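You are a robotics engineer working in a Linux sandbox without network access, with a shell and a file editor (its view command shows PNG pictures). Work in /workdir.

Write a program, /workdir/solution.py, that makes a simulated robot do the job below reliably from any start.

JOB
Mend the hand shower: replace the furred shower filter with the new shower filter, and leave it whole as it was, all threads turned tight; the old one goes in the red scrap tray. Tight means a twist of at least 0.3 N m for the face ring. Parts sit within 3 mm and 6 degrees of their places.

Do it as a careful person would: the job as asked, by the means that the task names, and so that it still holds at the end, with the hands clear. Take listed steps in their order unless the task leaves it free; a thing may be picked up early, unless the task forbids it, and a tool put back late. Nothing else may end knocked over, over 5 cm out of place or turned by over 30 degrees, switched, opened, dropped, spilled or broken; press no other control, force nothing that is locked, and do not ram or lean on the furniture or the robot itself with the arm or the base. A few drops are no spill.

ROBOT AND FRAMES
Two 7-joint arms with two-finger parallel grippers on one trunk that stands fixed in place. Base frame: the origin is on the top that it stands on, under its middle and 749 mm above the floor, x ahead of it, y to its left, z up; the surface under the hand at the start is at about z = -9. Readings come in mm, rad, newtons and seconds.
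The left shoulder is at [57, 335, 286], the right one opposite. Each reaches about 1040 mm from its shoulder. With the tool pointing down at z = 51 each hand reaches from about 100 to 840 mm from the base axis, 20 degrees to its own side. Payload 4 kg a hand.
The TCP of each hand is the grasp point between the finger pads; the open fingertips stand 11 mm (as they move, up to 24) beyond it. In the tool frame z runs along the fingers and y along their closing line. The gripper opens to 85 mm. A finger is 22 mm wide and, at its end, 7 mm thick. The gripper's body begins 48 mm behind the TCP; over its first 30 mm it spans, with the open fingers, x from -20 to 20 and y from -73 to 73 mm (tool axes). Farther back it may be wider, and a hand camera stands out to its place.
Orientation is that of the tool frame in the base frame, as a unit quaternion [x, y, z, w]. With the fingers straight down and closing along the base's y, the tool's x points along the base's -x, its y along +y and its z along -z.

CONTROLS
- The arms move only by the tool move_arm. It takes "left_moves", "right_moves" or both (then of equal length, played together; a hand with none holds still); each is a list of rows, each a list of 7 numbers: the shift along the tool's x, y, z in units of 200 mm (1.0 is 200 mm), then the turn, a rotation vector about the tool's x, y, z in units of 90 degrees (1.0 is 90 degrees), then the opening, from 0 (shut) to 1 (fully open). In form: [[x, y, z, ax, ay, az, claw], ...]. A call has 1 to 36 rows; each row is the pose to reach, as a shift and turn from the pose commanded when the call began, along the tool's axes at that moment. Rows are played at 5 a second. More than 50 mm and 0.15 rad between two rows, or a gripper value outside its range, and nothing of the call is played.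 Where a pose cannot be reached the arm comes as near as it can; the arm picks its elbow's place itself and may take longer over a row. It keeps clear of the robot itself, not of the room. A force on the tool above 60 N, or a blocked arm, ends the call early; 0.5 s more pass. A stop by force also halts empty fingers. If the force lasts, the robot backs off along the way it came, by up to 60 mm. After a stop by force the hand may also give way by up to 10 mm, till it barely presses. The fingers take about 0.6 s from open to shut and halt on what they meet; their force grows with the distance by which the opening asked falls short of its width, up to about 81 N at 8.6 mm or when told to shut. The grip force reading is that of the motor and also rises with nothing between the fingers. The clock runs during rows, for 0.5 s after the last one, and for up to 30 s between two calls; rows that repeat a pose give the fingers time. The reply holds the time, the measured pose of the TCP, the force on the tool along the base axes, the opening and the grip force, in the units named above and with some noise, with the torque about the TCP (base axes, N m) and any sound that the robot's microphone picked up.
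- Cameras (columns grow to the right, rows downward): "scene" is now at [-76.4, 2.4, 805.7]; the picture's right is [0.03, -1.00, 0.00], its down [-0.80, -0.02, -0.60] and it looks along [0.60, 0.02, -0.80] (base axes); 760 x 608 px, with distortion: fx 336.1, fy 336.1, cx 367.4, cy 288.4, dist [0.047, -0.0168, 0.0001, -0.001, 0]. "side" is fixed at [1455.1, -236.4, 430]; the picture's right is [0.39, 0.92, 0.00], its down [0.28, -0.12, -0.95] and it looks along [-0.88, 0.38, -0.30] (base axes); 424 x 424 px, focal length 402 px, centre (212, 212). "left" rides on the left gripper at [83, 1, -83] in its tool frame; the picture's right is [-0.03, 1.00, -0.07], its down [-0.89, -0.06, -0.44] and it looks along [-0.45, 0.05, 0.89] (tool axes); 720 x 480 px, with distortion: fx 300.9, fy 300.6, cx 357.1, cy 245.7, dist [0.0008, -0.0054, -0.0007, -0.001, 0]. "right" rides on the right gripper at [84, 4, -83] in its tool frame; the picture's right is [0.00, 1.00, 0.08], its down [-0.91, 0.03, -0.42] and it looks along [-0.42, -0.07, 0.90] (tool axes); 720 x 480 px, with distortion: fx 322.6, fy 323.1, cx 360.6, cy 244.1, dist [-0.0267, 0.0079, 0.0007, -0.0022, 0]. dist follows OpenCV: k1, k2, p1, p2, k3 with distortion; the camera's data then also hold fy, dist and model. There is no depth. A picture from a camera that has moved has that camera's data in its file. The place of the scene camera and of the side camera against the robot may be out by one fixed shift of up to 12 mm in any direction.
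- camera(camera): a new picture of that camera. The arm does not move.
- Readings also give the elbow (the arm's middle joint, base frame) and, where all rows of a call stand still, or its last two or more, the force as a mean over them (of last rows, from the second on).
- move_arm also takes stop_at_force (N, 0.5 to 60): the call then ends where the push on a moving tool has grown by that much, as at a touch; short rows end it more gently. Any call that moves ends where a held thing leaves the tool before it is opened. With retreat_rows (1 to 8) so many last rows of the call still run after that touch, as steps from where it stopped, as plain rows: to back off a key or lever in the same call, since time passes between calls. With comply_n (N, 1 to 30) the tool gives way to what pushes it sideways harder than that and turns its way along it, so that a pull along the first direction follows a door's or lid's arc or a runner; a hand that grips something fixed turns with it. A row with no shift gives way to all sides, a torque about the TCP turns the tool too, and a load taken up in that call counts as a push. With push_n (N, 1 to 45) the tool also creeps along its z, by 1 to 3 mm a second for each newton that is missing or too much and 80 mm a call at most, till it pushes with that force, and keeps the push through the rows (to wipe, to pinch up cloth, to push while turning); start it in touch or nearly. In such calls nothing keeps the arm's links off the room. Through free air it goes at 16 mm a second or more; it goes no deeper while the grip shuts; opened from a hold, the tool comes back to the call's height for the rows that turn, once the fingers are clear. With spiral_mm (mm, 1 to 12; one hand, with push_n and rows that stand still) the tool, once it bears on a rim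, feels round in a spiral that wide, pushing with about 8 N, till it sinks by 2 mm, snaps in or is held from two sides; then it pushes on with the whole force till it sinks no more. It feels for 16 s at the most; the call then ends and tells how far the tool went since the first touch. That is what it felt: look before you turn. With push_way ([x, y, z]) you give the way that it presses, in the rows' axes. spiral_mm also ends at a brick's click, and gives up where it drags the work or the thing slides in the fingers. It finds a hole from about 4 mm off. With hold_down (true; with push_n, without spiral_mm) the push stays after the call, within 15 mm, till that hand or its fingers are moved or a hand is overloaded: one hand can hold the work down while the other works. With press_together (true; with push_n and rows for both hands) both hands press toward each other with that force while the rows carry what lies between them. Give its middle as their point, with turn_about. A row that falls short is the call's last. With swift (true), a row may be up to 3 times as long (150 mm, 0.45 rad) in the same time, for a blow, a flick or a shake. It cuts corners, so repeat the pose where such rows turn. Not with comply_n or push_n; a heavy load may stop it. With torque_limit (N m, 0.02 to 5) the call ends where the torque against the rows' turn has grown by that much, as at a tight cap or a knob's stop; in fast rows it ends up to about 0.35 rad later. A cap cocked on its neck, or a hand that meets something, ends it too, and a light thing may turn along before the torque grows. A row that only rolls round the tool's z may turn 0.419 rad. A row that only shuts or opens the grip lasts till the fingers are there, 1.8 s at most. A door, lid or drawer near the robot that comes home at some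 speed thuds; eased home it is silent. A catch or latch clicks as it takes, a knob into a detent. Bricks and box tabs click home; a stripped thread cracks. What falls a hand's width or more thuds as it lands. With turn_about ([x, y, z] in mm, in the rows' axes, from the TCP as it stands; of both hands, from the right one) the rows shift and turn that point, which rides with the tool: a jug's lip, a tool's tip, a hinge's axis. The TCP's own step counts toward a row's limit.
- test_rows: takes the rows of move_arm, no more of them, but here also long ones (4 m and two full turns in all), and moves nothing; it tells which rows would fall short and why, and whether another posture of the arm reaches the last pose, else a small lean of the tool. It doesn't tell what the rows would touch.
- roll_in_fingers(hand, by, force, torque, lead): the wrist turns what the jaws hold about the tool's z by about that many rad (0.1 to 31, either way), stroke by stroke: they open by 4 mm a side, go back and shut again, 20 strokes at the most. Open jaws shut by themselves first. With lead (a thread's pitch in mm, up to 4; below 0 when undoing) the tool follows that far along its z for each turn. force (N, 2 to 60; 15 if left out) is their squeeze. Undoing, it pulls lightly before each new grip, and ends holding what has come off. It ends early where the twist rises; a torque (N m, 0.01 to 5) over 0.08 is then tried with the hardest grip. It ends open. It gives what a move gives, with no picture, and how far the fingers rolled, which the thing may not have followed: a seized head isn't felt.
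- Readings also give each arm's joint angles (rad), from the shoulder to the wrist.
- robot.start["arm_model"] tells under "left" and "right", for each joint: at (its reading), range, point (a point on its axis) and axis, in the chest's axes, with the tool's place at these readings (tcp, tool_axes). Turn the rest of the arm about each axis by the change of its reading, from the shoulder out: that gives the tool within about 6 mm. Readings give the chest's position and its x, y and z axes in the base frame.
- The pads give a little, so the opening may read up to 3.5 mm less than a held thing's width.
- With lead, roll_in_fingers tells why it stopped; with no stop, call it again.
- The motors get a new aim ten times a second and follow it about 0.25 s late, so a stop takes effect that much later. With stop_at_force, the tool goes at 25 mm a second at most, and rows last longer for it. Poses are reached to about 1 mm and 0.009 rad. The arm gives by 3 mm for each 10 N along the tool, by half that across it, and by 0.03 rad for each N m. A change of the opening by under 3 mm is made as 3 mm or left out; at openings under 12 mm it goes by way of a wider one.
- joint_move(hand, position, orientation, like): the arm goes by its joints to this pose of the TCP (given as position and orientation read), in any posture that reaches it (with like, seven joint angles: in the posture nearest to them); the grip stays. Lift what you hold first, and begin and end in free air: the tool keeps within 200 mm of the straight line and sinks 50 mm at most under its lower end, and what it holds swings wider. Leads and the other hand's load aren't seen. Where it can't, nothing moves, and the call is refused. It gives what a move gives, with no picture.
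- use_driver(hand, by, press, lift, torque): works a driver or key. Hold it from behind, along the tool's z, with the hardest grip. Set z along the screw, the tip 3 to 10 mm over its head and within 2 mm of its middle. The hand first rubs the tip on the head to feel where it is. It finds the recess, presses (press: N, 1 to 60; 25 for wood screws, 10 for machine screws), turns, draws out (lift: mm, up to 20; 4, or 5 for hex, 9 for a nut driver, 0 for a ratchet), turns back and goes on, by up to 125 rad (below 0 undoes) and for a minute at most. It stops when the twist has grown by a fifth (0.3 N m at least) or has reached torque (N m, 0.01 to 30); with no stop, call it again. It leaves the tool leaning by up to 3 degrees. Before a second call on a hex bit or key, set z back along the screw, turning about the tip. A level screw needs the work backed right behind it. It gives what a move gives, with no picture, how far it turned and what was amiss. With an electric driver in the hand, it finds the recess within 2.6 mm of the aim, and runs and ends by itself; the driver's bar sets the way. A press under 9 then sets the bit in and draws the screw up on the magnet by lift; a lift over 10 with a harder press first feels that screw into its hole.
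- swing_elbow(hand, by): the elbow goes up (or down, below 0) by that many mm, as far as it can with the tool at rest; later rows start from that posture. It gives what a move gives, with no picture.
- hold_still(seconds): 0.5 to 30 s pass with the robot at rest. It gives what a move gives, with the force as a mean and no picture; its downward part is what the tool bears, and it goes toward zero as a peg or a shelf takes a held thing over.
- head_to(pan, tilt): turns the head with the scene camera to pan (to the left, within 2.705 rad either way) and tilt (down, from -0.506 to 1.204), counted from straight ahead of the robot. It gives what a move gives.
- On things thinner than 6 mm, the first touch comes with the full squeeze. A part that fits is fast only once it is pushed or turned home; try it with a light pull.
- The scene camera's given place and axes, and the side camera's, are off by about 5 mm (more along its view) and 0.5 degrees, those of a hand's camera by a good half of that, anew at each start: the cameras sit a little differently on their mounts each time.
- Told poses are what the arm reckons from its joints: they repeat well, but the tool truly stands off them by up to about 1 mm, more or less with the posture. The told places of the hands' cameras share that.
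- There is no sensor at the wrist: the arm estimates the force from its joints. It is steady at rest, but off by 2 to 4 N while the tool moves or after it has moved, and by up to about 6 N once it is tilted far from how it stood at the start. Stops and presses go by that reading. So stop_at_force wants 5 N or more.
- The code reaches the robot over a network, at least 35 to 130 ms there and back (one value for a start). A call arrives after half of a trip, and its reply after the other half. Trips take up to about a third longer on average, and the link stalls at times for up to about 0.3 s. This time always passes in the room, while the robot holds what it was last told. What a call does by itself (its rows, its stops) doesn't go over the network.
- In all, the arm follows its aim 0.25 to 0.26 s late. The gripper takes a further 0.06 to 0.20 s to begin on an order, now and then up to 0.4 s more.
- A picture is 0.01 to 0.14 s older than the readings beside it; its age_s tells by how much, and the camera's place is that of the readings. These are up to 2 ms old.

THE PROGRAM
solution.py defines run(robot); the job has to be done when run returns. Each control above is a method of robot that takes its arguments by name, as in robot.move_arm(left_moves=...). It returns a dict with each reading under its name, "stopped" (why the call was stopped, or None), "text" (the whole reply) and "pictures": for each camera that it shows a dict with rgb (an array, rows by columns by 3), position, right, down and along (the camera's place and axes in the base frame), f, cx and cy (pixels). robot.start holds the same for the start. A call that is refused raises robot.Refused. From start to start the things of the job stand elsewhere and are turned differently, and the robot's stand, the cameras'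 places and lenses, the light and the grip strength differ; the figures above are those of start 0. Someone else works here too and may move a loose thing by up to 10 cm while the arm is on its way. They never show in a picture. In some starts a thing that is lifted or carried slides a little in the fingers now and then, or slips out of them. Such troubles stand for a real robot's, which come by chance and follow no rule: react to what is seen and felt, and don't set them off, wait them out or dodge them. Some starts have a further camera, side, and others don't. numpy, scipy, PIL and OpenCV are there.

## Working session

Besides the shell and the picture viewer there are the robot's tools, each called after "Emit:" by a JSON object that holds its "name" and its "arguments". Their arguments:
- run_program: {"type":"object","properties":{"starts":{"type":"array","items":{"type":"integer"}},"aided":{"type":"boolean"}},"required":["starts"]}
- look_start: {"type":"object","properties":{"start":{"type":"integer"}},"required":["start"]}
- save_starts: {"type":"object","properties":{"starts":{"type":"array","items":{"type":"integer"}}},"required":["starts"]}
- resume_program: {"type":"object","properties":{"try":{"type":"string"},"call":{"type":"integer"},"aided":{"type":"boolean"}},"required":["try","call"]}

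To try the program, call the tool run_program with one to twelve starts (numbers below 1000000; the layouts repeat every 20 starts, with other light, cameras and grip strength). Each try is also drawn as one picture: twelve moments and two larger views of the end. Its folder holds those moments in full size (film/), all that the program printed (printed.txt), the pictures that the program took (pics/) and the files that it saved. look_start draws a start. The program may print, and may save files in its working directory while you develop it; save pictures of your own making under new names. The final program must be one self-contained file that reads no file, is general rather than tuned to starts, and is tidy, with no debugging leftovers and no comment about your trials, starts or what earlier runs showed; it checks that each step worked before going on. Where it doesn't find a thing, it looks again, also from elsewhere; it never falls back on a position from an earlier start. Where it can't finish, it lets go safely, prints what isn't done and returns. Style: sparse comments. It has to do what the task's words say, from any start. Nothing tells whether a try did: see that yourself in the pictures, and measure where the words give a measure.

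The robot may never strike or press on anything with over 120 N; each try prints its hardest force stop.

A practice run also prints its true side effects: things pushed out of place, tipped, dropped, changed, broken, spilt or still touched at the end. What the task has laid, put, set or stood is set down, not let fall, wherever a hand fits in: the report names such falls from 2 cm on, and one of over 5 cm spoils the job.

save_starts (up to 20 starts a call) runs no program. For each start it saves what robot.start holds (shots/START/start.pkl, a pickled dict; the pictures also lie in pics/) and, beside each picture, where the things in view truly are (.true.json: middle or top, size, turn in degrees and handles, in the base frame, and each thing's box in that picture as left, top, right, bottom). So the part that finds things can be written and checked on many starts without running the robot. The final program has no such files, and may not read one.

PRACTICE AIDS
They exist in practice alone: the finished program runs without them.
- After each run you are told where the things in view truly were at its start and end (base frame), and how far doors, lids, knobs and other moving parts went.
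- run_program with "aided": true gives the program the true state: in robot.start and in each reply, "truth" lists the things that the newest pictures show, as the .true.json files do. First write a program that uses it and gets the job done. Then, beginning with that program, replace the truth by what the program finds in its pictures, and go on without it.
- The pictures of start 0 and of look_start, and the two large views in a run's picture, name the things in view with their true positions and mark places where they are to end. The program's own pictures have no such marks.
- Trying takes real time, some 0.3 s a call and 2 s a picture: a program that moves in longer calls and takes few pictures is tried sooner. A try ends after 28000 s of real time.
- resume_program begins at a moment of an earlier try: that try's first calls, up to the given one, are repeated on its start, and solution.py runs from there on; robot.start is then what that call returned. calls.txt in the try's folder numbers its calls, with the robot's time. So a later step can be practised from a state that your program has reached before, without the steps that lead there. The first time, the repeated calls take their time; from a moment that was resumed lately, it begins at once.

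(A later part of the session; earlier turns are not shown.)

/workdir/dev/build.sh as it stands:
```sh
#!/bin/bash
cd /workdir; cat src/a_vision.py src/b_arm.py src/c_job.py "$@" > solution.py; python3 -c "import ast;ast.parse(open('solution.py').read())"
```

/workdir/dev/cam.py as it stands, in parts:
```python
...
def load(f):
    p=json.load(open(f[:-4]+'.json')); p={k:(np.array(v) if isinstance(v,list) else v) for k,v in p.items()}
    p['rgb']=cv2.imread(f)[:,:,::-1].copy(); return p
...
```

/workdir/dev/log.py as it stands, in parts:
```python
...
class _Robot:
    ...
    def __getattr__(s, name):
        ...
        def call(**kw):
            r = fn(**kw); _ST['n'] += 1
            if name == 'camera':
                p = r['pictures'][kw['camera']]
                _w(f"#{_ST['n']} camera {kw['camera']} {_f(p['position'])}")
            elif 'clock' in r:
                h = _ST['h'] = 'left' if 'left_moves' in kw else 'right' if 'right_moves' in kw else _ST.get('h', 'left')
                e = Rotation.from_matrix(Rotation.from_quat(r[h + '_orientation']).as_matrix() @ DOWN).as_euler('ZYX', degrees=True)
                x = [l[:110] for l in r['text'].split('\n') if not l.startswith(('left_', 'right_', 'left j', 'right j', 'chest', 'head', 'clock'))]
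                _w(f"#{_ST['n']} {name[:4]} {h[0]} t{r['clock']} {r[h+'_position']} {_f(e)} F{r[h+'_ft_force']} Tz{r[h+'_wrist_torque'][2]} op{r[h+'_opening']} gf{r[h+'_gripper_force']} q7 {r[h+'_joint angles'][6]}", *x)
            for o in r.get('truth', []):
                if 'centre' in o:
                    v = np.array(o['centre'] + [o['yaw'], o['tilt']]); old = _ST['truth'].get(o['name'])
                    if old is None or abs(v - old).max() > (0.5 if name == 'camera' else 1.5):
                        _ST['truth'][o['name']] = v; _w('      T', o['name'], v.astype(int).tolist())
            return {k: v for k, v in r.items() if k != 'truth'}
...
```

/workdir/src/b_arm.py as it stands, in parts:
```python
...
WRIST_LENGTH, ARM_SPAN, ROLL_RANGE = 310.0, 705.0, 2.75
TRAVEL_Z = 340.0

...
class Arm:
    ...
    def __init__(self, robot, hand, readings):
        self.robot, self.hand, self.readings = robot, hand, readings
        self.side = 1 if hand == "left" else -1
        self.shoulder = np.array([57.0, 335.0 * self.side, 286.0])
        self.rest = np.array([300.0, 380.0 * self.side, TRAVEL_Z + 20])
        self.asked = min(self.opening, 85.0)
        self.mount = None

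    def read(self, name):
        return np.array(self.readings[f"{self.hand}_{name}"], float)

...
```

```bash
cd /workdir && ls runs/012_start1 runs/012_start0; grep -v "move l\|move r\|hold " runs/012_start1/log.txt | cut -c1-200 | head -230
```

```text
runs/012_start0:
calls.txt
film
film.png
log.txt
pics
printed.txt
solution.py

runs/012_start1:
calls.txt
film
film.png
log.txt
pics
printed.txt
solution.py
 > survey
         T new shower filter [473, 272, 19, -133, 0]
         T spray face [331, 182, 62, -122, 0]
         T face ring [331, 182, 53, -122, 0]
         T hand shower body [291, 117, 36, -122, 0]
         T shower repair board [349, 136, 23, -122, 0]
         T red scrap tray [275, -106, 19, 154, 0]
         T sparkling water bottle [641, 52, 100, -127, 0]
         T hand shower leaflet [458, -241, 133, -119, 0]
   #4 camera scene [-86.7, 4.2, 794.9]
 > measure
   #7 camera left [357.0, 209.5, 276.0]
   = calibrate [-0.0, 0.0, 0.0, -0.0001, 0.0, -0.0] [330.0, 180.1, 75.0] -2.08 1.0
   #9 camera left [372.9, 249.1, 225.4]
   = calibrate [0.001, 0.0134, 0.0207, -0.0003, -0.001, -0.0034] [329.3, 179.9, 72.6] -1.96 1.0119
   #11 camera left [328.8, 259.4, 198.5]
   = calibrate [0.3049, -2.186, -1.2021, 0.0002, -0.0002, -0.0037] [331.1, 181.9, 72.6] -1.93 1.0107
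   #13 camera left [404.8, 205.6, 197.9]
   = calibrate [-0.6939, -0.8691, -1.1278, 0.0048, 0.0093, -0.0051] [331.5, 181.1, 72.6] -1.66 1.0102
   #15 camera left [361.2, 106.5, 198.1]
   = calibrate [-0.5931, -0.8945, -1.5897, 0.0035, 0.0096, -0.005] [331.6, 181.0, 72.9] -1.65 1.0111
   #17 camera left [253.6, 151.6, 198.5]
   = calibrate [-0.4049, -0.668, -2.8481, 0.0013, 0.0086, -0.0051] [331.5, 181.0, 73.9] -1.64 1.014
         T tea caddy kit board [192, 233, -321, -122, 0]
   = calibrate [-0.4511, -2.3524, 0.0234, 0.0012, 0.0084, -0.0051] [331.5, 181.0, 70.5] -1.65 1.0144
 > take_apart
   > unscrew 5
     > grip_ring 1.55 0.00 7
       #26 camera left [259.7, 143.7, 195.1]
             T spray face [331, 181, 62, -122, 0]
             T face ring [331, 181, 53, -122, 0]
       = see spray face view [331.5, 181.0, 70.5] 10 -> S([331.6, 180.9, 70.6] yaw -1.7 tilt 0.1 sc 1.00)
     < grip_ring 0.07
           T face ring [332, 181, 54, 56, 1]
     > grip_ring 1.55 0.85 7
       #38 camera left [308.9, 103.9, 156.1]
             T spray face [332, 182, 62, -122, 0]
             T face ring [332, 181, 54, 56, 0]
             T hand shower body [292, 117, 36, -122, 0]
       = see spray face view [331.6, 180.9, 70.5] 10 -> S([332.2, 181.3, 70.3] yaw -2.0 tilt 0.3 sc 1.00)
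     < grip_ring 0.01
           T face ring [332, 182, 55, -127, 0]
     > grip_ring 1.55 1.70 7
       #50 camera left [327.5, 101.9, 157.2]
             T hand shower body [292, 118, 36, -122, 0]
       = see spray face view [332.2, 181.3, 70.5] 10 -> S([332.1, 182.0, 70.3] yaw -1.6 tilt 0.3 sc 1.00)
     < grip_ring -0.01
           T face ring [331, 182, 56, 51, 0]
     > grip_ring 1.55 2.55 7
       #59 camera left [330.1, 100.9, 157.4]
             T spray face [331, 182, 62, -122, 0]
             T hand shower body [292, 117, 36, -122, 0]
       = see spray face view [332.1, 182.0, 70.5] 10 -> S([331.8, 181.6, 70.1] yaw -1.5 tilt 0.3 sc 1.00)
     < grip_ring -0.06
           T face ring [331, 183, 57, -131, 0]
     > grip_ring 1.55 3 7
       #71 camera left [331.5, 100.6, 157.9]
             T spray face [331, 183, 62, -121, 0]
             T hand shower body [292, 118, 36, -121, 0]
       = see spray face view [331.8, 181.6, 70.5] 10 -> S([331.7, 183.0, 70.3] yaw -1.2 tilt 0.3 sc 1.00)
     < grip_ring -0.03
           T face ring [332, 184, 58, 46, 0]
   > hold_handle
   > free_spot
     #93 camera left [438.9, 317.3, 324.0]
           T spray face [332, 184, 62, -122, 0]
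           T face ring [332, 184, 57, 47, 0]
           T hand shower body [292, 119, 36, -122, 0]
   < free_spot [387.8, 283.5, 8.8]
   > draw_off face ring
     > pick face ring -2.12
       #96 camera left [375.5, 249.7, 196.0]
       = see face ring view [331.7, 183.0, 65.1] 45 -> S([332.7, 183.0, 65.1] yaw 0.0 tilt 0.0 sc 0.73)
       #100 camera left [375.8, 251.2, 158.6]
       = see face ring view [332.7, 183.0, 65.1] 6 -> S([332.7, 183.4, 65.1] yaw 0.0 tilt 0.0 sc 0.62)
       #106 camera left [376.2, 251.3, 158.8]
             T face ring [333, 183, 58, 46, 0]
       = see face ring view [332.7, 183.4, 65.1] 6 -> S([332.8, 182.7, 65.1] yaw 0.0 tilt 0.0 sc 0.60)
           T face ring [333, 183, 73, 47, 1]
   < draw_off True
   > set_down [387.8, 283.5, 8.8]
     > carry [387.8, 283.5, 8.8] -2.12
             T face ring [333, 183, 83, 47, 1]
             T face ring [388, 284, 84, 47, 2]
           T face ring [388, 283, 39, 47, 0]
           T face ring [388, 283, 16, 47, 0]
     > let_go
   > free_spot
     #116 camera left [439.3, 317.2, 324.2]
           T spray face [332, 183, 62, -122, 0]
   < free_spot [478.5, 192.4, 8.8]
   > draw_off spray face
     > pick spray face -2.12
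       #119 camera left [374.6, 248.4, 195.5]
       = see spray face view [331.5, 181.0, 70.5] 45 -> S([332.5, 183.1, 70.3] yaw -1.5 tilt 0.3 sc 1.00)
       #123 camera left [375.2, 251.0, 167.6]
             T new shower filter [473, 273, 19, -133, 0]
       = see spray face view [332.5, 183.1, 70.3] 6 -> S([332.5, 183.0, 70.7] yaw -1.6 tilt 0.2 sc 1.00)
       #129 camera left [376.2, 251.0, 168.3]
             T spray face [332, 184, 62, -122, 0]
       = see spray face view [332.5, 183.0, 70.7] 6 -> S([332.2, 183.4, 70.6] yaw -1.6 tilt 0.3 sc 1.00)
           T spray face [332, 184, 80, -122, 0]
   < draw_off True
   > set_down [478.5, 192.4, 8.8]
     > carry [478.5, 192.4, 8.8] -2.12
             T spray face [332, 183, 86, -122, 0]
             T spray face [478, 192, 85, -122, 1]
           T spray face [478, 192, 42, -122, 1]
           T spray face [478, 192, 17, -122, 0]
     > let_go
 > scrap
   > draw_off furred filter
     > pick furred filter -2.12
       #138 camera left [374.5, 248.6, 195.8]
             T furred shower filter [333, 184, 54, -122, 0]
       = see furred filter view [331.5, 181.0, 65.0] 45 -> S([333.3, 183.5, 65.0] yaw -22.5 tilt 0.0 sc 0.71)
       #142 camera left [377.1, 250.3, 166.0]
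       = see furred filter view [333.3, 183.5, 65.0] 6 -> S([333.0, 183.8, 65.0] yaw -26.0 tilt 0.0 sc 0.48)
       #148 camera left [375.4, 251.1, 165.9]
             T furred shower filter [332, 184, 54, -122, 0]
       = see furred filter view [333.0, 183.8, 65.0] 6 -> None
       #152 camera left [376.7, 251.6, 196.1]
       = see furred filter view [333.0, 183.8, 65.0] 45 -> S([333.1, 183.8, 65.0] yaw -21.9 tilt 0.0 sc 0.71)
       #156 camera left [376.0, 252.1, 165.1]
             T hand shower body [292, 119, 37, -122, 0]
       = see furred filter view [333.1, 183.8, 65.0] 6 -> S([333.1, 183.7, 65.0] yaw -30.3 tilt 0.0 sc 0.44)
       #162 camera left [375.4, 251.4, 166.3]
             T hand shower body [292, 119, 36, -122, 0]
       = see furred filter view [333.1, 183.7, 65.0] 6 -> S([332.3, 184.0, 65.0] yaw -31.6 tilt 0.0 sc 0.36)
           T furred shower filter [333, 185, 72, -122, 0]
   < draw_off True
   > carry [368.5, 242.6, 0.0] -2.12
           T furred shower filter [333, 185, 88, -122, 0]
           T furred shower filter [368, 243, 87, -122, 0]
   > release_handle
         T furred shower filter [280, -107, 94, -122, 0]
   #171 camera left [322.8, -39.8, 206.0]
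         T furred shower filter [276, -104, 65, -122, 0]
         T furred shower filter [277, -106, 23, -122, 0]
   > let_go
   #176 camera left [318.9, -38.8, 224.2]
 > fit new filter
   #179 camera left [375.6, 250.8, 181.7]
   > pick new filter
     > search new filter
       #182 camera left [440.8, 317.5, 324.6]
       = see new filter view [397.9, 250.1, 30.2] 260 -> S([473.3, 272.5, 30.2] yaw -43.4 tilt 0.0 sc 0.92)
     #184 camera left [516.5, 339.2, 195.7]
     = see new filter view [473.3, 272.5, 30.2] 45 -> S([474.1, 272.4, 30.2] yaw -42.8 tilt 0.0 sc 0.92)
     #188 camera left [529.5, 331.0, 130.8]
     = see new filter view [474.1, 272.4, 30.2] 6 -> S([474.1, 273.3, 30.2] yaw -38.3 tilt 0.0 sc 0.79)
     #194 camera left [530.2, 331.4, 130.5]
     = see new filter view [474.1, 273.3, 30.2] 6 -> S([473.9, 273.3, 30.2] yaw -33.4 tilt 0.0 sc 0.63)
   > carry [333.2, 183.5, 70.5] -2.12
           T new shower filter [473, 273, 89, -125, 0]
           T new shower filter [332, 182, 89, -114, 0]
   #197 camera left [377.0, 251.3, 199.7]
   = see new filter view [333.5, 182.6, 100.0] 8 -> S([333.1, 182.3, 100.0] yaw -22.8 tilt 0.0 sc 0.47)
         T new shower filter [332, 183, 68, -113, 0]
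         T new shower filter [333, 183, 54, -107, 0]
   > let_go
   #205 camera left [376.1, 251.1, 191.4]
   = see new filter view [333.2, 183.5, 65.0] 8 -> S([333.2, 183.6, 65.0] yaw -14.3 tilt 0.0 sc 0.63)
 > fit spray face
   > pick spray face
     #208 camera left [522.7, 259.3, 195.9]
     = see spray face view [478.7, 192.0, 25.6] 45 -> S([479.4, 191.7, 25.7] yaw -1.5 tilt 0.4 sc 1.00)
     #212 camera left [521.9, 260.4, 123.6]
     = see spray face view [479.4, 191.7, 25.7] 6 -> S([478.6, 191.8, 25.1] yaw -1.5 tilt 0.3 sc 1.00)
     #216 camera left [521.2, 259.5, 122.8]
     = see spray face view [478.6, 191.8, 25.1] 6 -> S([478.6, 192.1, 25.0] yaw -1.5 tilt 0.3 sc 1.00)
   > carry [333.2, 183.5, 70.5] -2.12
           T spray face [479, 192, 86, -122, 0]
           T spray face [332, 184, 86, -122, 0]
   #219 camera left [375.9, 251.0, 191.6]
   = see spray face view [332.5, 183.9, 93.9] 8 -> S([332.3, 183.8, 94.2] yaw -2.0 tilt 0.1 sc 1.00)
         T spray face [333, 184, 77, -122, 0]
         T spray face [333, 185, 62, -122, 0]
   > let_go
   #227 camera left [377.3, 250.4, 191.7]
         T new shower filter [333, 184, 54, -107, 0]
         T hand shower body [293, 119, 36, -122, 0]
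   = see spray face view [333.2, 183.5, 70.5] 8 -> S([333.7, 184.3, 70.6] yaw -1.5 tilt 0.3 sc 1.00)
 > fit face ring
   > pick face ring
     #230 camera left [431.3, 349.9, 195.9]
     = see face ring view [387.9, 282.6, 25.3] 45 -> S([388.5, 283.2, 25.3] yaw 0.0 tilt 0.0 sc 0.82)
     #234 camera left [431.3, 351.0, 118.9]
     = see face ring view [388.5, 283.2, 25.3] 6 -> S([388.5, 283.5, 25.3] yaw 0.0 tilt 0.0 sc 0.68)
     #240 camera left [432.1, 351.8, 118.0]
     = see face ring view [388.5, 283.5, 25.3] 6 -> S([388.6, 283.7, 25.3] yaw 0.0 tilt 0.0 sc 0.62)
   > carry [333.2, 183.5, 70.5] -2.12
           T face ring [387, 283, 85, 47, 0]
           T face ring [333, 182, 85, 47, 0]
   #243 camera left [376.7, 250.9, 187.1]
   = see face ring view [333.4, 183.1, 94.2] 8 -> S([333.5, 182.9, 94.2] yaw 0.0 tilt 0.0 sc 0.62)
         T face ring [332, 183, 76, 48, 1]
         T new shower filter [332, 182, 54, -111, 0]
         T spray face [332, 183, 62, -121, 0]
         T face ring [332, 183, 58, 47, 0]
   > let_go
   #251 camera left [376.5, 250.8, 191.1]
         T spray face [331, 183, 62, -121, 0]
         T face ring [331, 183, 57, 47, 0]
         T hand shower body [292, 118, 36, -122, 0]
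   = see face ring view [333.2, 183.5, 61.9] 8 -> S([331.4, 182.2, 61.9] yaw 0.0 tilt 0.0 sc 0.50)
 > tighten
   > grip_ring -1.55 3.00 3.50
     #254 camera left [325.5, 263.1, 191.2]
     = see spray face view [333.2, 183.5, 70.5] 10 -> S([331.9, 183.2, 70.5] yaw -1.5 tilt 0.2 sc 1.00)
           T spray face [333, 183, 62, -123, 0]
   < grip_ring -0.08
         T face ring [332, 184, 57, -131, 0]
   > grip_ring -1.55 2.15 3.50
     #267 camera left [364.6, 255.9, 157.7]
           T new shower filter [332, 183, 54, -110, 0]
           T face ring [332, 183, 57, -131, 0]
           T hand shower body [292, 119, 36, -122, 0]
     = see spray face view [331.9, 183.2, 70.5] 10 -> S([332.8, 182.9, 70.3] yaw -2.7 tilt 0.2 sc 1.00)
   < grip_ring -0.09
         T face ring [332, 183, 56, 51, 0]
   > grip_ring -1.55 1.30 3.50
     #279 camera left [377.7, 250.0, 156.1]
           T new shower filter [332, 183, 54, -111, 0]
           T spray face [333, 184, 62, -123, 0]
     = see spray face view [332.8, 182.9, 70.5] 10 -> S([333.1, 183.5, 70.2] yaw -2.8 tilt 0.2 sc 1.00)
   < grip_ring -0.10
         T face ring [332, 183, 55, -127, 0]
   > grip_ring -1.55 0.50 3.50
     #292 camera left [382.4, 247.6, 156.0]
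```

```bash
cd /workdir && python3 - <<'E'
import pickle,pprint
s=pickle.load(open('shots/0/start.pkl','rb'))
print(s.keys())
pprint.pprint(s['arm_model'],width=200)
print(s['text'][:3000])
E
cat shots/0/pics/*scene.true.json | head -c 3000
```

```text
dict_keys(['stopped', 'text', 'clock', 'left_position', 'left_orientation', 'left_ft_force', 'left_wrist_torque', 'left_opening', 'left_gripper_force', 'left_joint angles', 'left_elbow', 'right_position', 'right_orientation', 'right_ft_force', 'right_wrist_torque', 'right_opening', 'right_gripper_force', 'right_joint angles', 'right_elbow', 'chest position', 'chest axes', 'head pan, tilt', 'pictures', 'arm_model'])
{'left': {'at': [-0.57439, 0.4934, -1.14511, 1.5057, 0.45082, 1.43257, 2.55429],
          'axis': [[0.0, 0.0, -1.0], [-0.5434, 0.8395, 0.0], [0.3976, 0.2573, 0.8808], [0.449, 0.7826, -0.4313], [0.8244, -0.549, -0.1379], [0.5543, 0.8323, 0.0002], [0.0, 0.0003, -1.0]],
          'point': [[60.0, 330.0, -128.3], [57.1, 334.5, 0.0], [137.3, 394.0, 185.3], [218.0, 443.1, 373.4], [387.0, 323.7, 347.4], [474.2, 265.4, 332.8], [474.1, 265.3, 165.3]],
          'range': [[-3.05433, 3.05433], [-2.19911, 2.19911], [-3.05433, 3.05433], [0.03491, 2.53073], [-3.05433, 3.05433], [-2.04204, 2.04204], [-3.05433, 3.05433]],
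          'slides': [False, False, False, False, False, False, False],
          'tcp': [474.1, 265.4, 23.3],
          'tool_axes': [[-1.0, 0.0003, 0.0], [0.0003, 1.0, 0.0003], [0.0, 0.0003, -1.0]]},
 'right': {'at': [-0.30194, 0.46792, -0.86115, 1.4097, 0.35291, 1.42401, 2.58501],
           'axis': [[0.0, 0.0, 1.0], [0.2974, 0.9548, 0.0], [-0.4306, 0.1341, -0.8925], [-0.4526, 0.8234, 0.3421], [-0.8398, -0.5227, 0.147], [-0.5284, 0.849, 0.0003], [0.0007, 0.0001, 1.0]],
           'point': [[60.0, -330.0, -128.3], [58.4, -335.1, 0.0], [147.1, -369.4, 187.8], [234.8, -392.4, 377.8], [407.0, -278.2, 349.3], [495.8, -222.7, 333.7], [495.6, -222.6, 166.3]],
           'range': [[-3.05433, 3.05433], [-2.19911, 2.19911], [-3.05433, 3.05433], [0.03491, 2.53073], [-3.05433, 3.05433], [-2.04204, 2.04204], [-3.05433, 3.05433]],
           'slides': [False, False, False, False, False, False, False],
           'tcp': [495.5, -222.6, 24.2],
           'tool_axes': [[-1.0, -0.0001, 0.0007], [-0.0001, 1.0, -0.0001], [-0.0007, -0.0001, -1.0]]}}
clock: 0.0
left_position: [474.2, 265.3, 308.9]
left_orientation: [0.0, 1.0, 0.0, 0.0]
left_ft_force: [0.0, 0.0, 0.0]
left_wrist_torque: [-0.01, 0.01, 0.0]
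left_opening: 85.3
left_gripper_force: 0.0
left_joint angles: [-0.574, 0.494, -1.145, 1.506, 0.45, 1.433, 2.555]
left_elbow: [217.9, 443.0, 659.0]
right_position: [495.4, -222.7, 310.1]
right_orientation: [0.0, 1.0, 0.0, 0.0]
right_ft_force: [0.1, 0.0, 0.1]
right_wrist_torque: [0.02, 0.04, 0.0]
right_opening: 85.3
right_gripper_force: 0.2
right_joint angles: [-0.302, 0.468, -0.86, 1.41, 0.353, 1.424, 2.585]
right_elbow: [235.1, -392.0, 664.0]
chest position: [0.1, 0.0, 285.7]
chest axes: [[1.0, -0.0004, 0.0], [0.0004, 1.0, 0.0], [0.0, 0.0, 1.0]]
head pan, tilt: [0.03, 0.923]
{"time_s": 0.0, "things": [{"name": "new shower filter", "centre": [373.0, 60.0, 9.0], "size": [27.0, 27.0, 20.0], "yaw": 153.0, "tilt": 0, "foot_top_z": [-2.0, 19.0], "box": [342, 327, 352, 339]}, {"name": "spray face", "centre": [515.0, 8.0, 49.0], "size": [47.0, 46.0, 16.0], "yaw": 7.0, "tilt": 0, "foot_top_z": [41.0, 57.0], "box": [360, 275, 376, 288]}, {"name": "face ring", "centre": [515.0, 8.0, 41.0], "size": [54.0, 54.0, 16.0], "yaw": 7.0, "tilt": 0, "foot_top_z": [33.0, 49.0], "box": [358, 276, 377, 293]}, {"name": "red scrap tray", "top": [736.0, 142.0, 3.0], "size": [98.0, 78.0], "yaw": -30.0}, {"name": "bin liner roll", "centre": [448.0, 354.0, 76.0], "size": [50.0, 50.0, 170.0], "yaw": 131.0, "tilt": 0, "foot_top_z": [-9.0, 161.0], "box": [215, 267, 254, 317]}, {"name": "hand shower body", "centre": [586.0, 17.0, 25.0], "size": [197.0, 54.0, 32.0], "yaw": 7.0, "tilt": 0, "foot_top_z": [10.0, 41.0], "box": [358, 243, 377, 296]}, {"name": "shower repair board", "centre": [538.0, 48.0, 12.0], "size": [743.0, 307.0, 43.0], "yaw": 7.0, "tilt": 0, "foot_top_z": [-9.0, 34.0], "box": [300, 203, 430, 420]}, {"name": "shampoo dispenser bottle", "centre": [234.0, -332.0, 56.0], "size": [49.0, 49.0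, 130.0], "yaw": -19.0, "tilt": 0, "foot_top_z": [-9.0, 121.0], "box": [493, 363, 531, 404]}, {"name": "red scrap tray", "centre": [736.0, 142.0, 10.0], "size": [104.0, 84.0, 24.0], "yaw": -30.0, "tilt": 0, "foot_top_z": [-2.0, 22.0], "box": [311, 221, 347, 252]}, {"name": "hand shower leaflet", "centre": [814.0, 365.0, 124.0], "size": [420.0, 193.0, 265.0], "yaw": 9.0, "tilt": 0, "foot_top_z": [-9.0, 256.0], "box": [228, 116, 296, 271]}]}
```

```bash
cd /workdir && head -20 runs/012_start0/calls.txt; tail -30 runs/012_start0/log.txt | cut -c1-260; head -30 runs/012_start0/log.txt | cut -c1-200
```

```text
1 1.0 s move_arm
2 4.2 s move_arm
3 5.2 s move_arm
4 8.1 s move_arm
5 8.2 s camera
6 11.4 s move_arm
7 13.0 s move_arm
8 13.1 s camera
9 14.5 s move_arm
10 14.6 s camera
11 15.9 s move_arm
12 16.0 s camera
13 18.9 s move_arm
14 19.0 s camera
15 22.0 s move_arm
16 22.1 s camera
17 25.4 s move_arm
18 25.5 s camera
19 27.4 s move_arm
20 28.3 s move_arm
       = see spray face view [516.2, 7.9, 57.6] 10 -> S([515.6, 6.8, 57.6] yaw 7.5 tilt 0.1 sc 1.00)
       #79 move l t126.2 [515.5, 6.5, 61.0] [85.8, -0.3, -0.2] F[-0.9, -0.9, 0.2] Tz-0.06 op67.6 gf0.0 q7 1.031
       #80 move l t127.2 [515.9, 6.9, 60.9] [85.7, 0.2, -0.0] F[-0.8, -0.8, 0.1] Tz-0.11 op67.6 gf0.1 q7 1.04
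       #81 move l t128.1 [515.8, 6.8, 61.0] [85.7, 0.2, -0.0] F[-0.8, -0.8, 0.1] Tz-0.08 op67.6 gf0.1 q7 1.04
       #82 hold l t129.2 [515.8, 6.8, 61.0] [85.7, 0.2, -0.0] F[-0.8, -0.8, 0.2] Tz-0.11 op67.6 gf0.0 q7 1.04
       #83 hold l t130.3 [515.8, 6.8, 61.0] [85.7, 0.2, -0.0] F[-0.7, -0.8, 0.1] Tz-0.08 op67.6 gf0.1 q7 1.04
       #84 move l t132.1 [515.8, 6.8, 61.2] [85.7, 0.2, -0.0] F[-0.7, -0.7, 0.0] Tz-0.13 op53.6 gf48.5 q7 1.04
     < grip_ring -0.10
     #85 move l t135.9 [515.7, 6.9, 61.6] [-96.5, 0.2, -0.3] F[-0.8, 2.8, 0.7] Tz-0.08 op53.6 gf47.9 q7 -1.566
           T face ring [515, 6, 45, 177, 1]
     #86 move l t137.3 [515.8, 6.5, 61.6] [-96.8, 0.2, -0.2] F[-1.4, 0.0, -0.5] Tz-0.17 op67.6 gf0.1 q7 -1.56
           T face ring [515, 8, 44, -180, 0]
     #87 move l t138.3 [515.5, 6.3, 97.7] [-96.8, -0.0, -0.2] F[-0.6, -1.6, -0.5] Tz-0.09 op67.6 gf0.0 q7 -1.578
   > hold_handle
     #88 move l t140.5 [515.2, 6.6, 340.0] [-96.8, -0.0, -0.2] F[-0.1, -0.2, 0.4] Tz-0.23 op67.6 gf0.0 q7 -1.759
     #89 move l t143.6 [299.1, 379.9, 359.4] [-96.8, 0.1, 0.1] F[0.9, -0.5, 0.3] Tz-0.16 op67.6 gf0.1 q7 -1.777
     #90 move r t148.5 [515.0, 7.2, 339.1] [-172.7, -0.4, 0.1] F[-0.4, -0.3, -0.1] Tz0.04 op30.8 gf0.1 q7 -0.539
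     #91 move r t150.5 [614.4, -37.2, 153.0] [-173.1, 0.1, -23.0] F[0.3, -1.2, -0.5] Tz0.02 op30.8 gf0.1 q7 -0.108
     #92 move r t151.9 [607.9, 0.3, 65.5] [-172.5, 0.1, -23.0] F[-0.3, -0.4, 1.2] Tz0.04 op30.8 gf0.1 q7 -0.098
     #93 move r t152.9 [608.9, 0.4, 65.5] [-173.1, 0.1, -23.0] F[-0.3, -0.3, 1.5] Tz0.11 op30.8 gf0.1 q7 -0.105
     #94 move r t153.9 [608.0, 0.4, 65.5] [-172.6, 0.1, -22.5] F[0.1, 0.4, 0.9] Tz0.07 op30.8 gf0.0 q7 -0.106
     #95 move r t154.9 [607.9, 0.2, 64.3] [-172.5, 0.1, -23.0] F[-0.7, 0.1, 1.1] Tz0.05 op30.8 gf0.0 q7 -0.096
     #96 move r t155.9 [608.3, 0.4, 65.7] [-173.1, -0.4, -23.1] F[-0.6, 0.3, 0.6] Tz0.06 op30.8 gf0.0 q7 -0.106
     #97 move r t158.1 [607.2, 10.2, 42.2] [-173.0, -0.3, -23.1] F[1.0, -0.5, 0.8] Tz0.02 op30.8 gf0.2 q7 -0.106
     #98 move r t159.9 [607.0, 10.6, 42.5] [-173.0, -0.4, -23.1] F[0.5, 0.7, 1.1] Tz0.09 op20.0 gf42.5 q7 -0.105
           T face ring [515, 8, 44, 180, 0]
     #99 move l t164.7 [379.1, 139.7, 347.3] [103.2, -0.1, 0.1] F[-1.7, 0.3, -0.3] Tz-0.1 op67.6 gf0.1 q7 0.037
     #100 move l t167.2 [414.1, 38.3, 344.0] [35.6, 0.1, -0.3] F[-0.4, -0.4, 0.7] Tz-0.37 op67.6 gf0.1 q7 1.264 left hand out of reach, approached as far as the arm can: row 9 (row 9: joint 1 at its end (1 is at the should
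     ! hold_handle Failed the left hand fell short of [426.  -5. 340.]
   ! take_apart Failed the left hand fell short of [426.  -5. 340.]
 > survey
   #1 move l t1.0 [474.2, 265.0, 340.0] [0.0, 0.0, 0.0] F[0.2, -0.6, -0.1] Tz0.03 op85.3 gf0.1 q7 2.578
         T new shower filter [373, 60, 9, 153, 0]
         T spray face [515, 8, 49, 7, 0]
         T face ring [515, 8, 41, 7, 0]
         T bin liner roll [448, 354, 76, 131, 0]
         T hand shower body [586, 17, 25, 7, 0]
         T shampoo dispenser bottle [234, -332, 56, -19, 0]
         T shower repair board [538, 48, 12, 7, 0]
         T hand shower leaflet [814, 365, 124, 9, 0]
         T red scrap tray [736, 142, 10, -30, 0]
   #2 move l t4.2 [300.0, 380.4, 360.6] [17.2, -0.2, -0.1] F[1.6, -0.5, 0.6] Tz-0.12 op85.3 gf0.1 q7 3.061
   #3 move r t5.2 [495.7, -222.9, 340.7] [0.0, 0.0, 0.0] F[0.3, 0.5, 0.5] Tz-0.06 op85.3 gf0.0 q7 2.602
   #4 move r t8.1 [299.7, -379.0, 359.2] [-17.0, 0.1, 0.3] F[0.8, 0.8, -0.3] Tz0.18 op85.3 gf0.0 q7 3.067
   #5 camera scene [-76.4, 2.4, 805.7]
 > measure
   #6 move l t11.4 [513.1, 19.0, 339.4] [6.5, 0.2, 0.2] F[-0.5, -0.3, 0.5] Tz-0.13 op85.3 gf0.0 q7 2.293
   #7 move l t13.0 [552.8, 24.9, 189.1] [7.0, -0.1, -0.2] F[-0.6, -0.6, -0.9] Tz-0.07 op85.3 gf0.1 q7 2.292
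   #8 camera left [469.0, 15.8, 272.6]
   = calibrate [0.0, 0.0, -0.0, -0.0001, 0.0, 0.0] [518.7, 6.0, 52.6] 7.18 1.0
   #9 move l t14.5 [518.5, 6.2, 118.3] [6.9, 0.0, -0.1] F[0.8, -0.7, 0.4] Tz-0.17 op85.3 gf0.1 q7 2.211
   #10 camera left [435.2, -2.9, 202.0]
   = calibrate [-0.0016, 0.0328, 0.0029, -0.0002, 0.0019, 0.0021] [516.6, 6.9, 62.1] 7.15 0.9577
   #11 move l t15.9 [516.7, 7.1, 102.4] [18.8, -0.0, 0.2] F[0.0, -0.4, 1.3] Tz0.02 op85.3 gf0.2 q7 2.023
   #12 camera left [437.0, -19.3, 186.1]
   = calibrate [0.6197, -1.1825, -0.5957, 0.0005, 0.0023, 0.0019] [515.0, 7.4, 62.2] 7.13 0.9568
   #13 move l t18.9 [516.7, 6.7, 101.9] [97.5, -0.0, 0.2] F[-0.4, -0.7, -0.2] Tz-0.15 op85.3 gf0.0 q7 0.871
   #14 camera left [527.2, -76.6, 185.7]
   = calibrate [0.7717, -0.4419, -0.9846, 0.0003, 0.005, 0.0012] [515.6, 8.1, 62.6] 7.22 0.9589
   #15 move l t22.0 [516.5, 7.1, 102.4] [-175.4, 0.1, 0.1] F[0.7, -0.7, -0.3] Tz-0.16 op85.3 gf0.1 q7 -0.41
```

View /workdir/runs/012_start0/film.png

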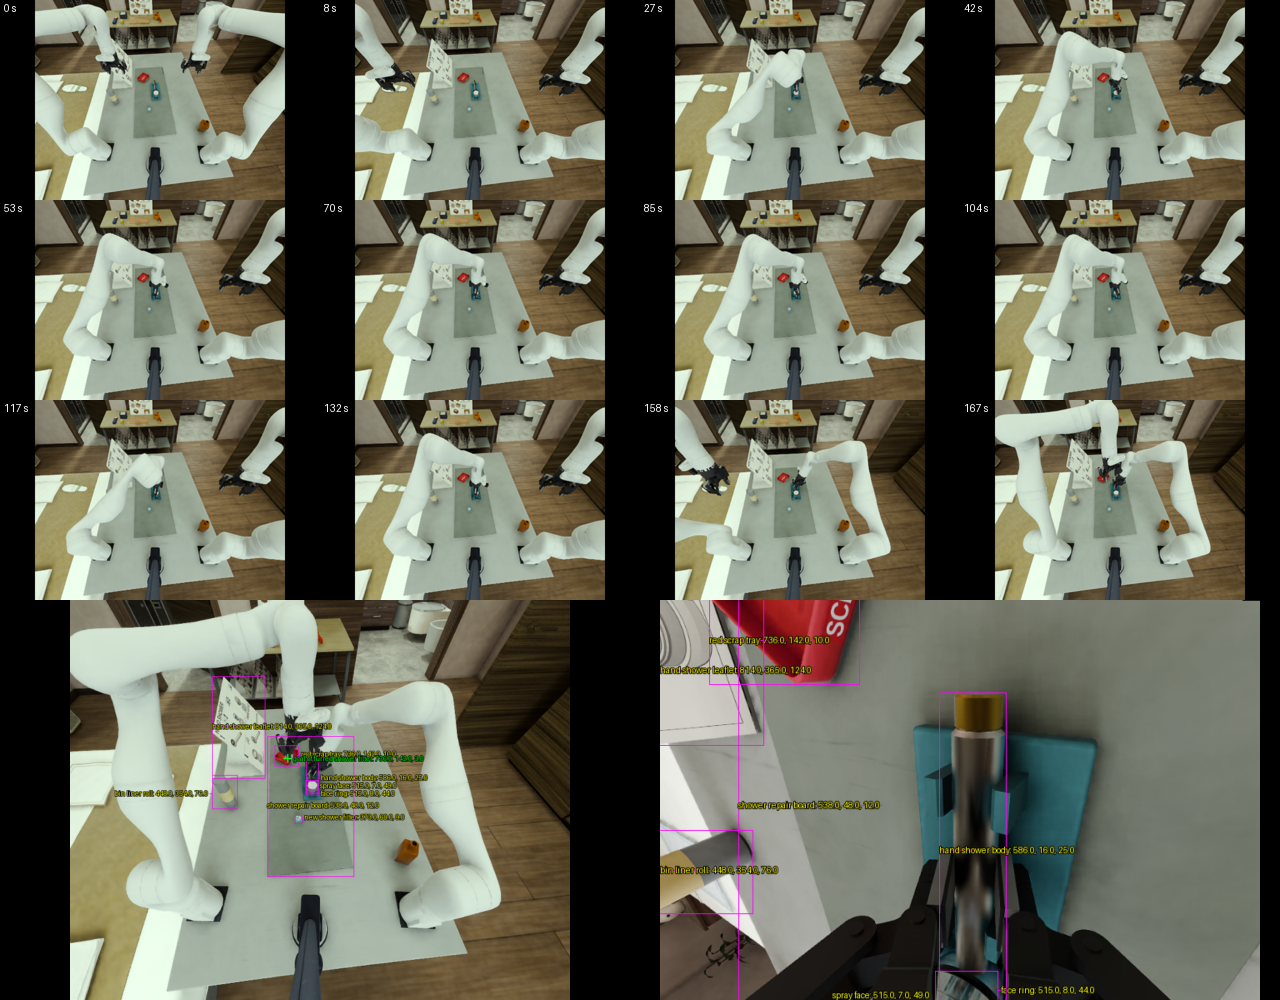

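```bash
cd /workdir && python3 - <<'E'
import re
p='dev/log.py'; s=open(p).read()
s=s.replace("q7 {r[h+'_joint angles'][6]}\"","q{np.round(r[h+'_joint angles'],1).tolist()} el{np.round(r[h+'_elbow']).astype(int).tolist()}\".replace(', ', ' ')")
open(p,'w').write(s)
p='src/b_arm.py'; s=open(p).read()
s=s.replace("TRAVEL_Z = 340.0","TRAVEL_Z = 320.0").replace("np.array([300.0, 380.0 * self.side, TRAVEL_Z + 20])","np.array([500.0, 400.0 * self.side, TRAVEL_Z])")
open(p,'w').write(s)
E
dev/build.sh dev/log.py
```

```text
(no output)
```

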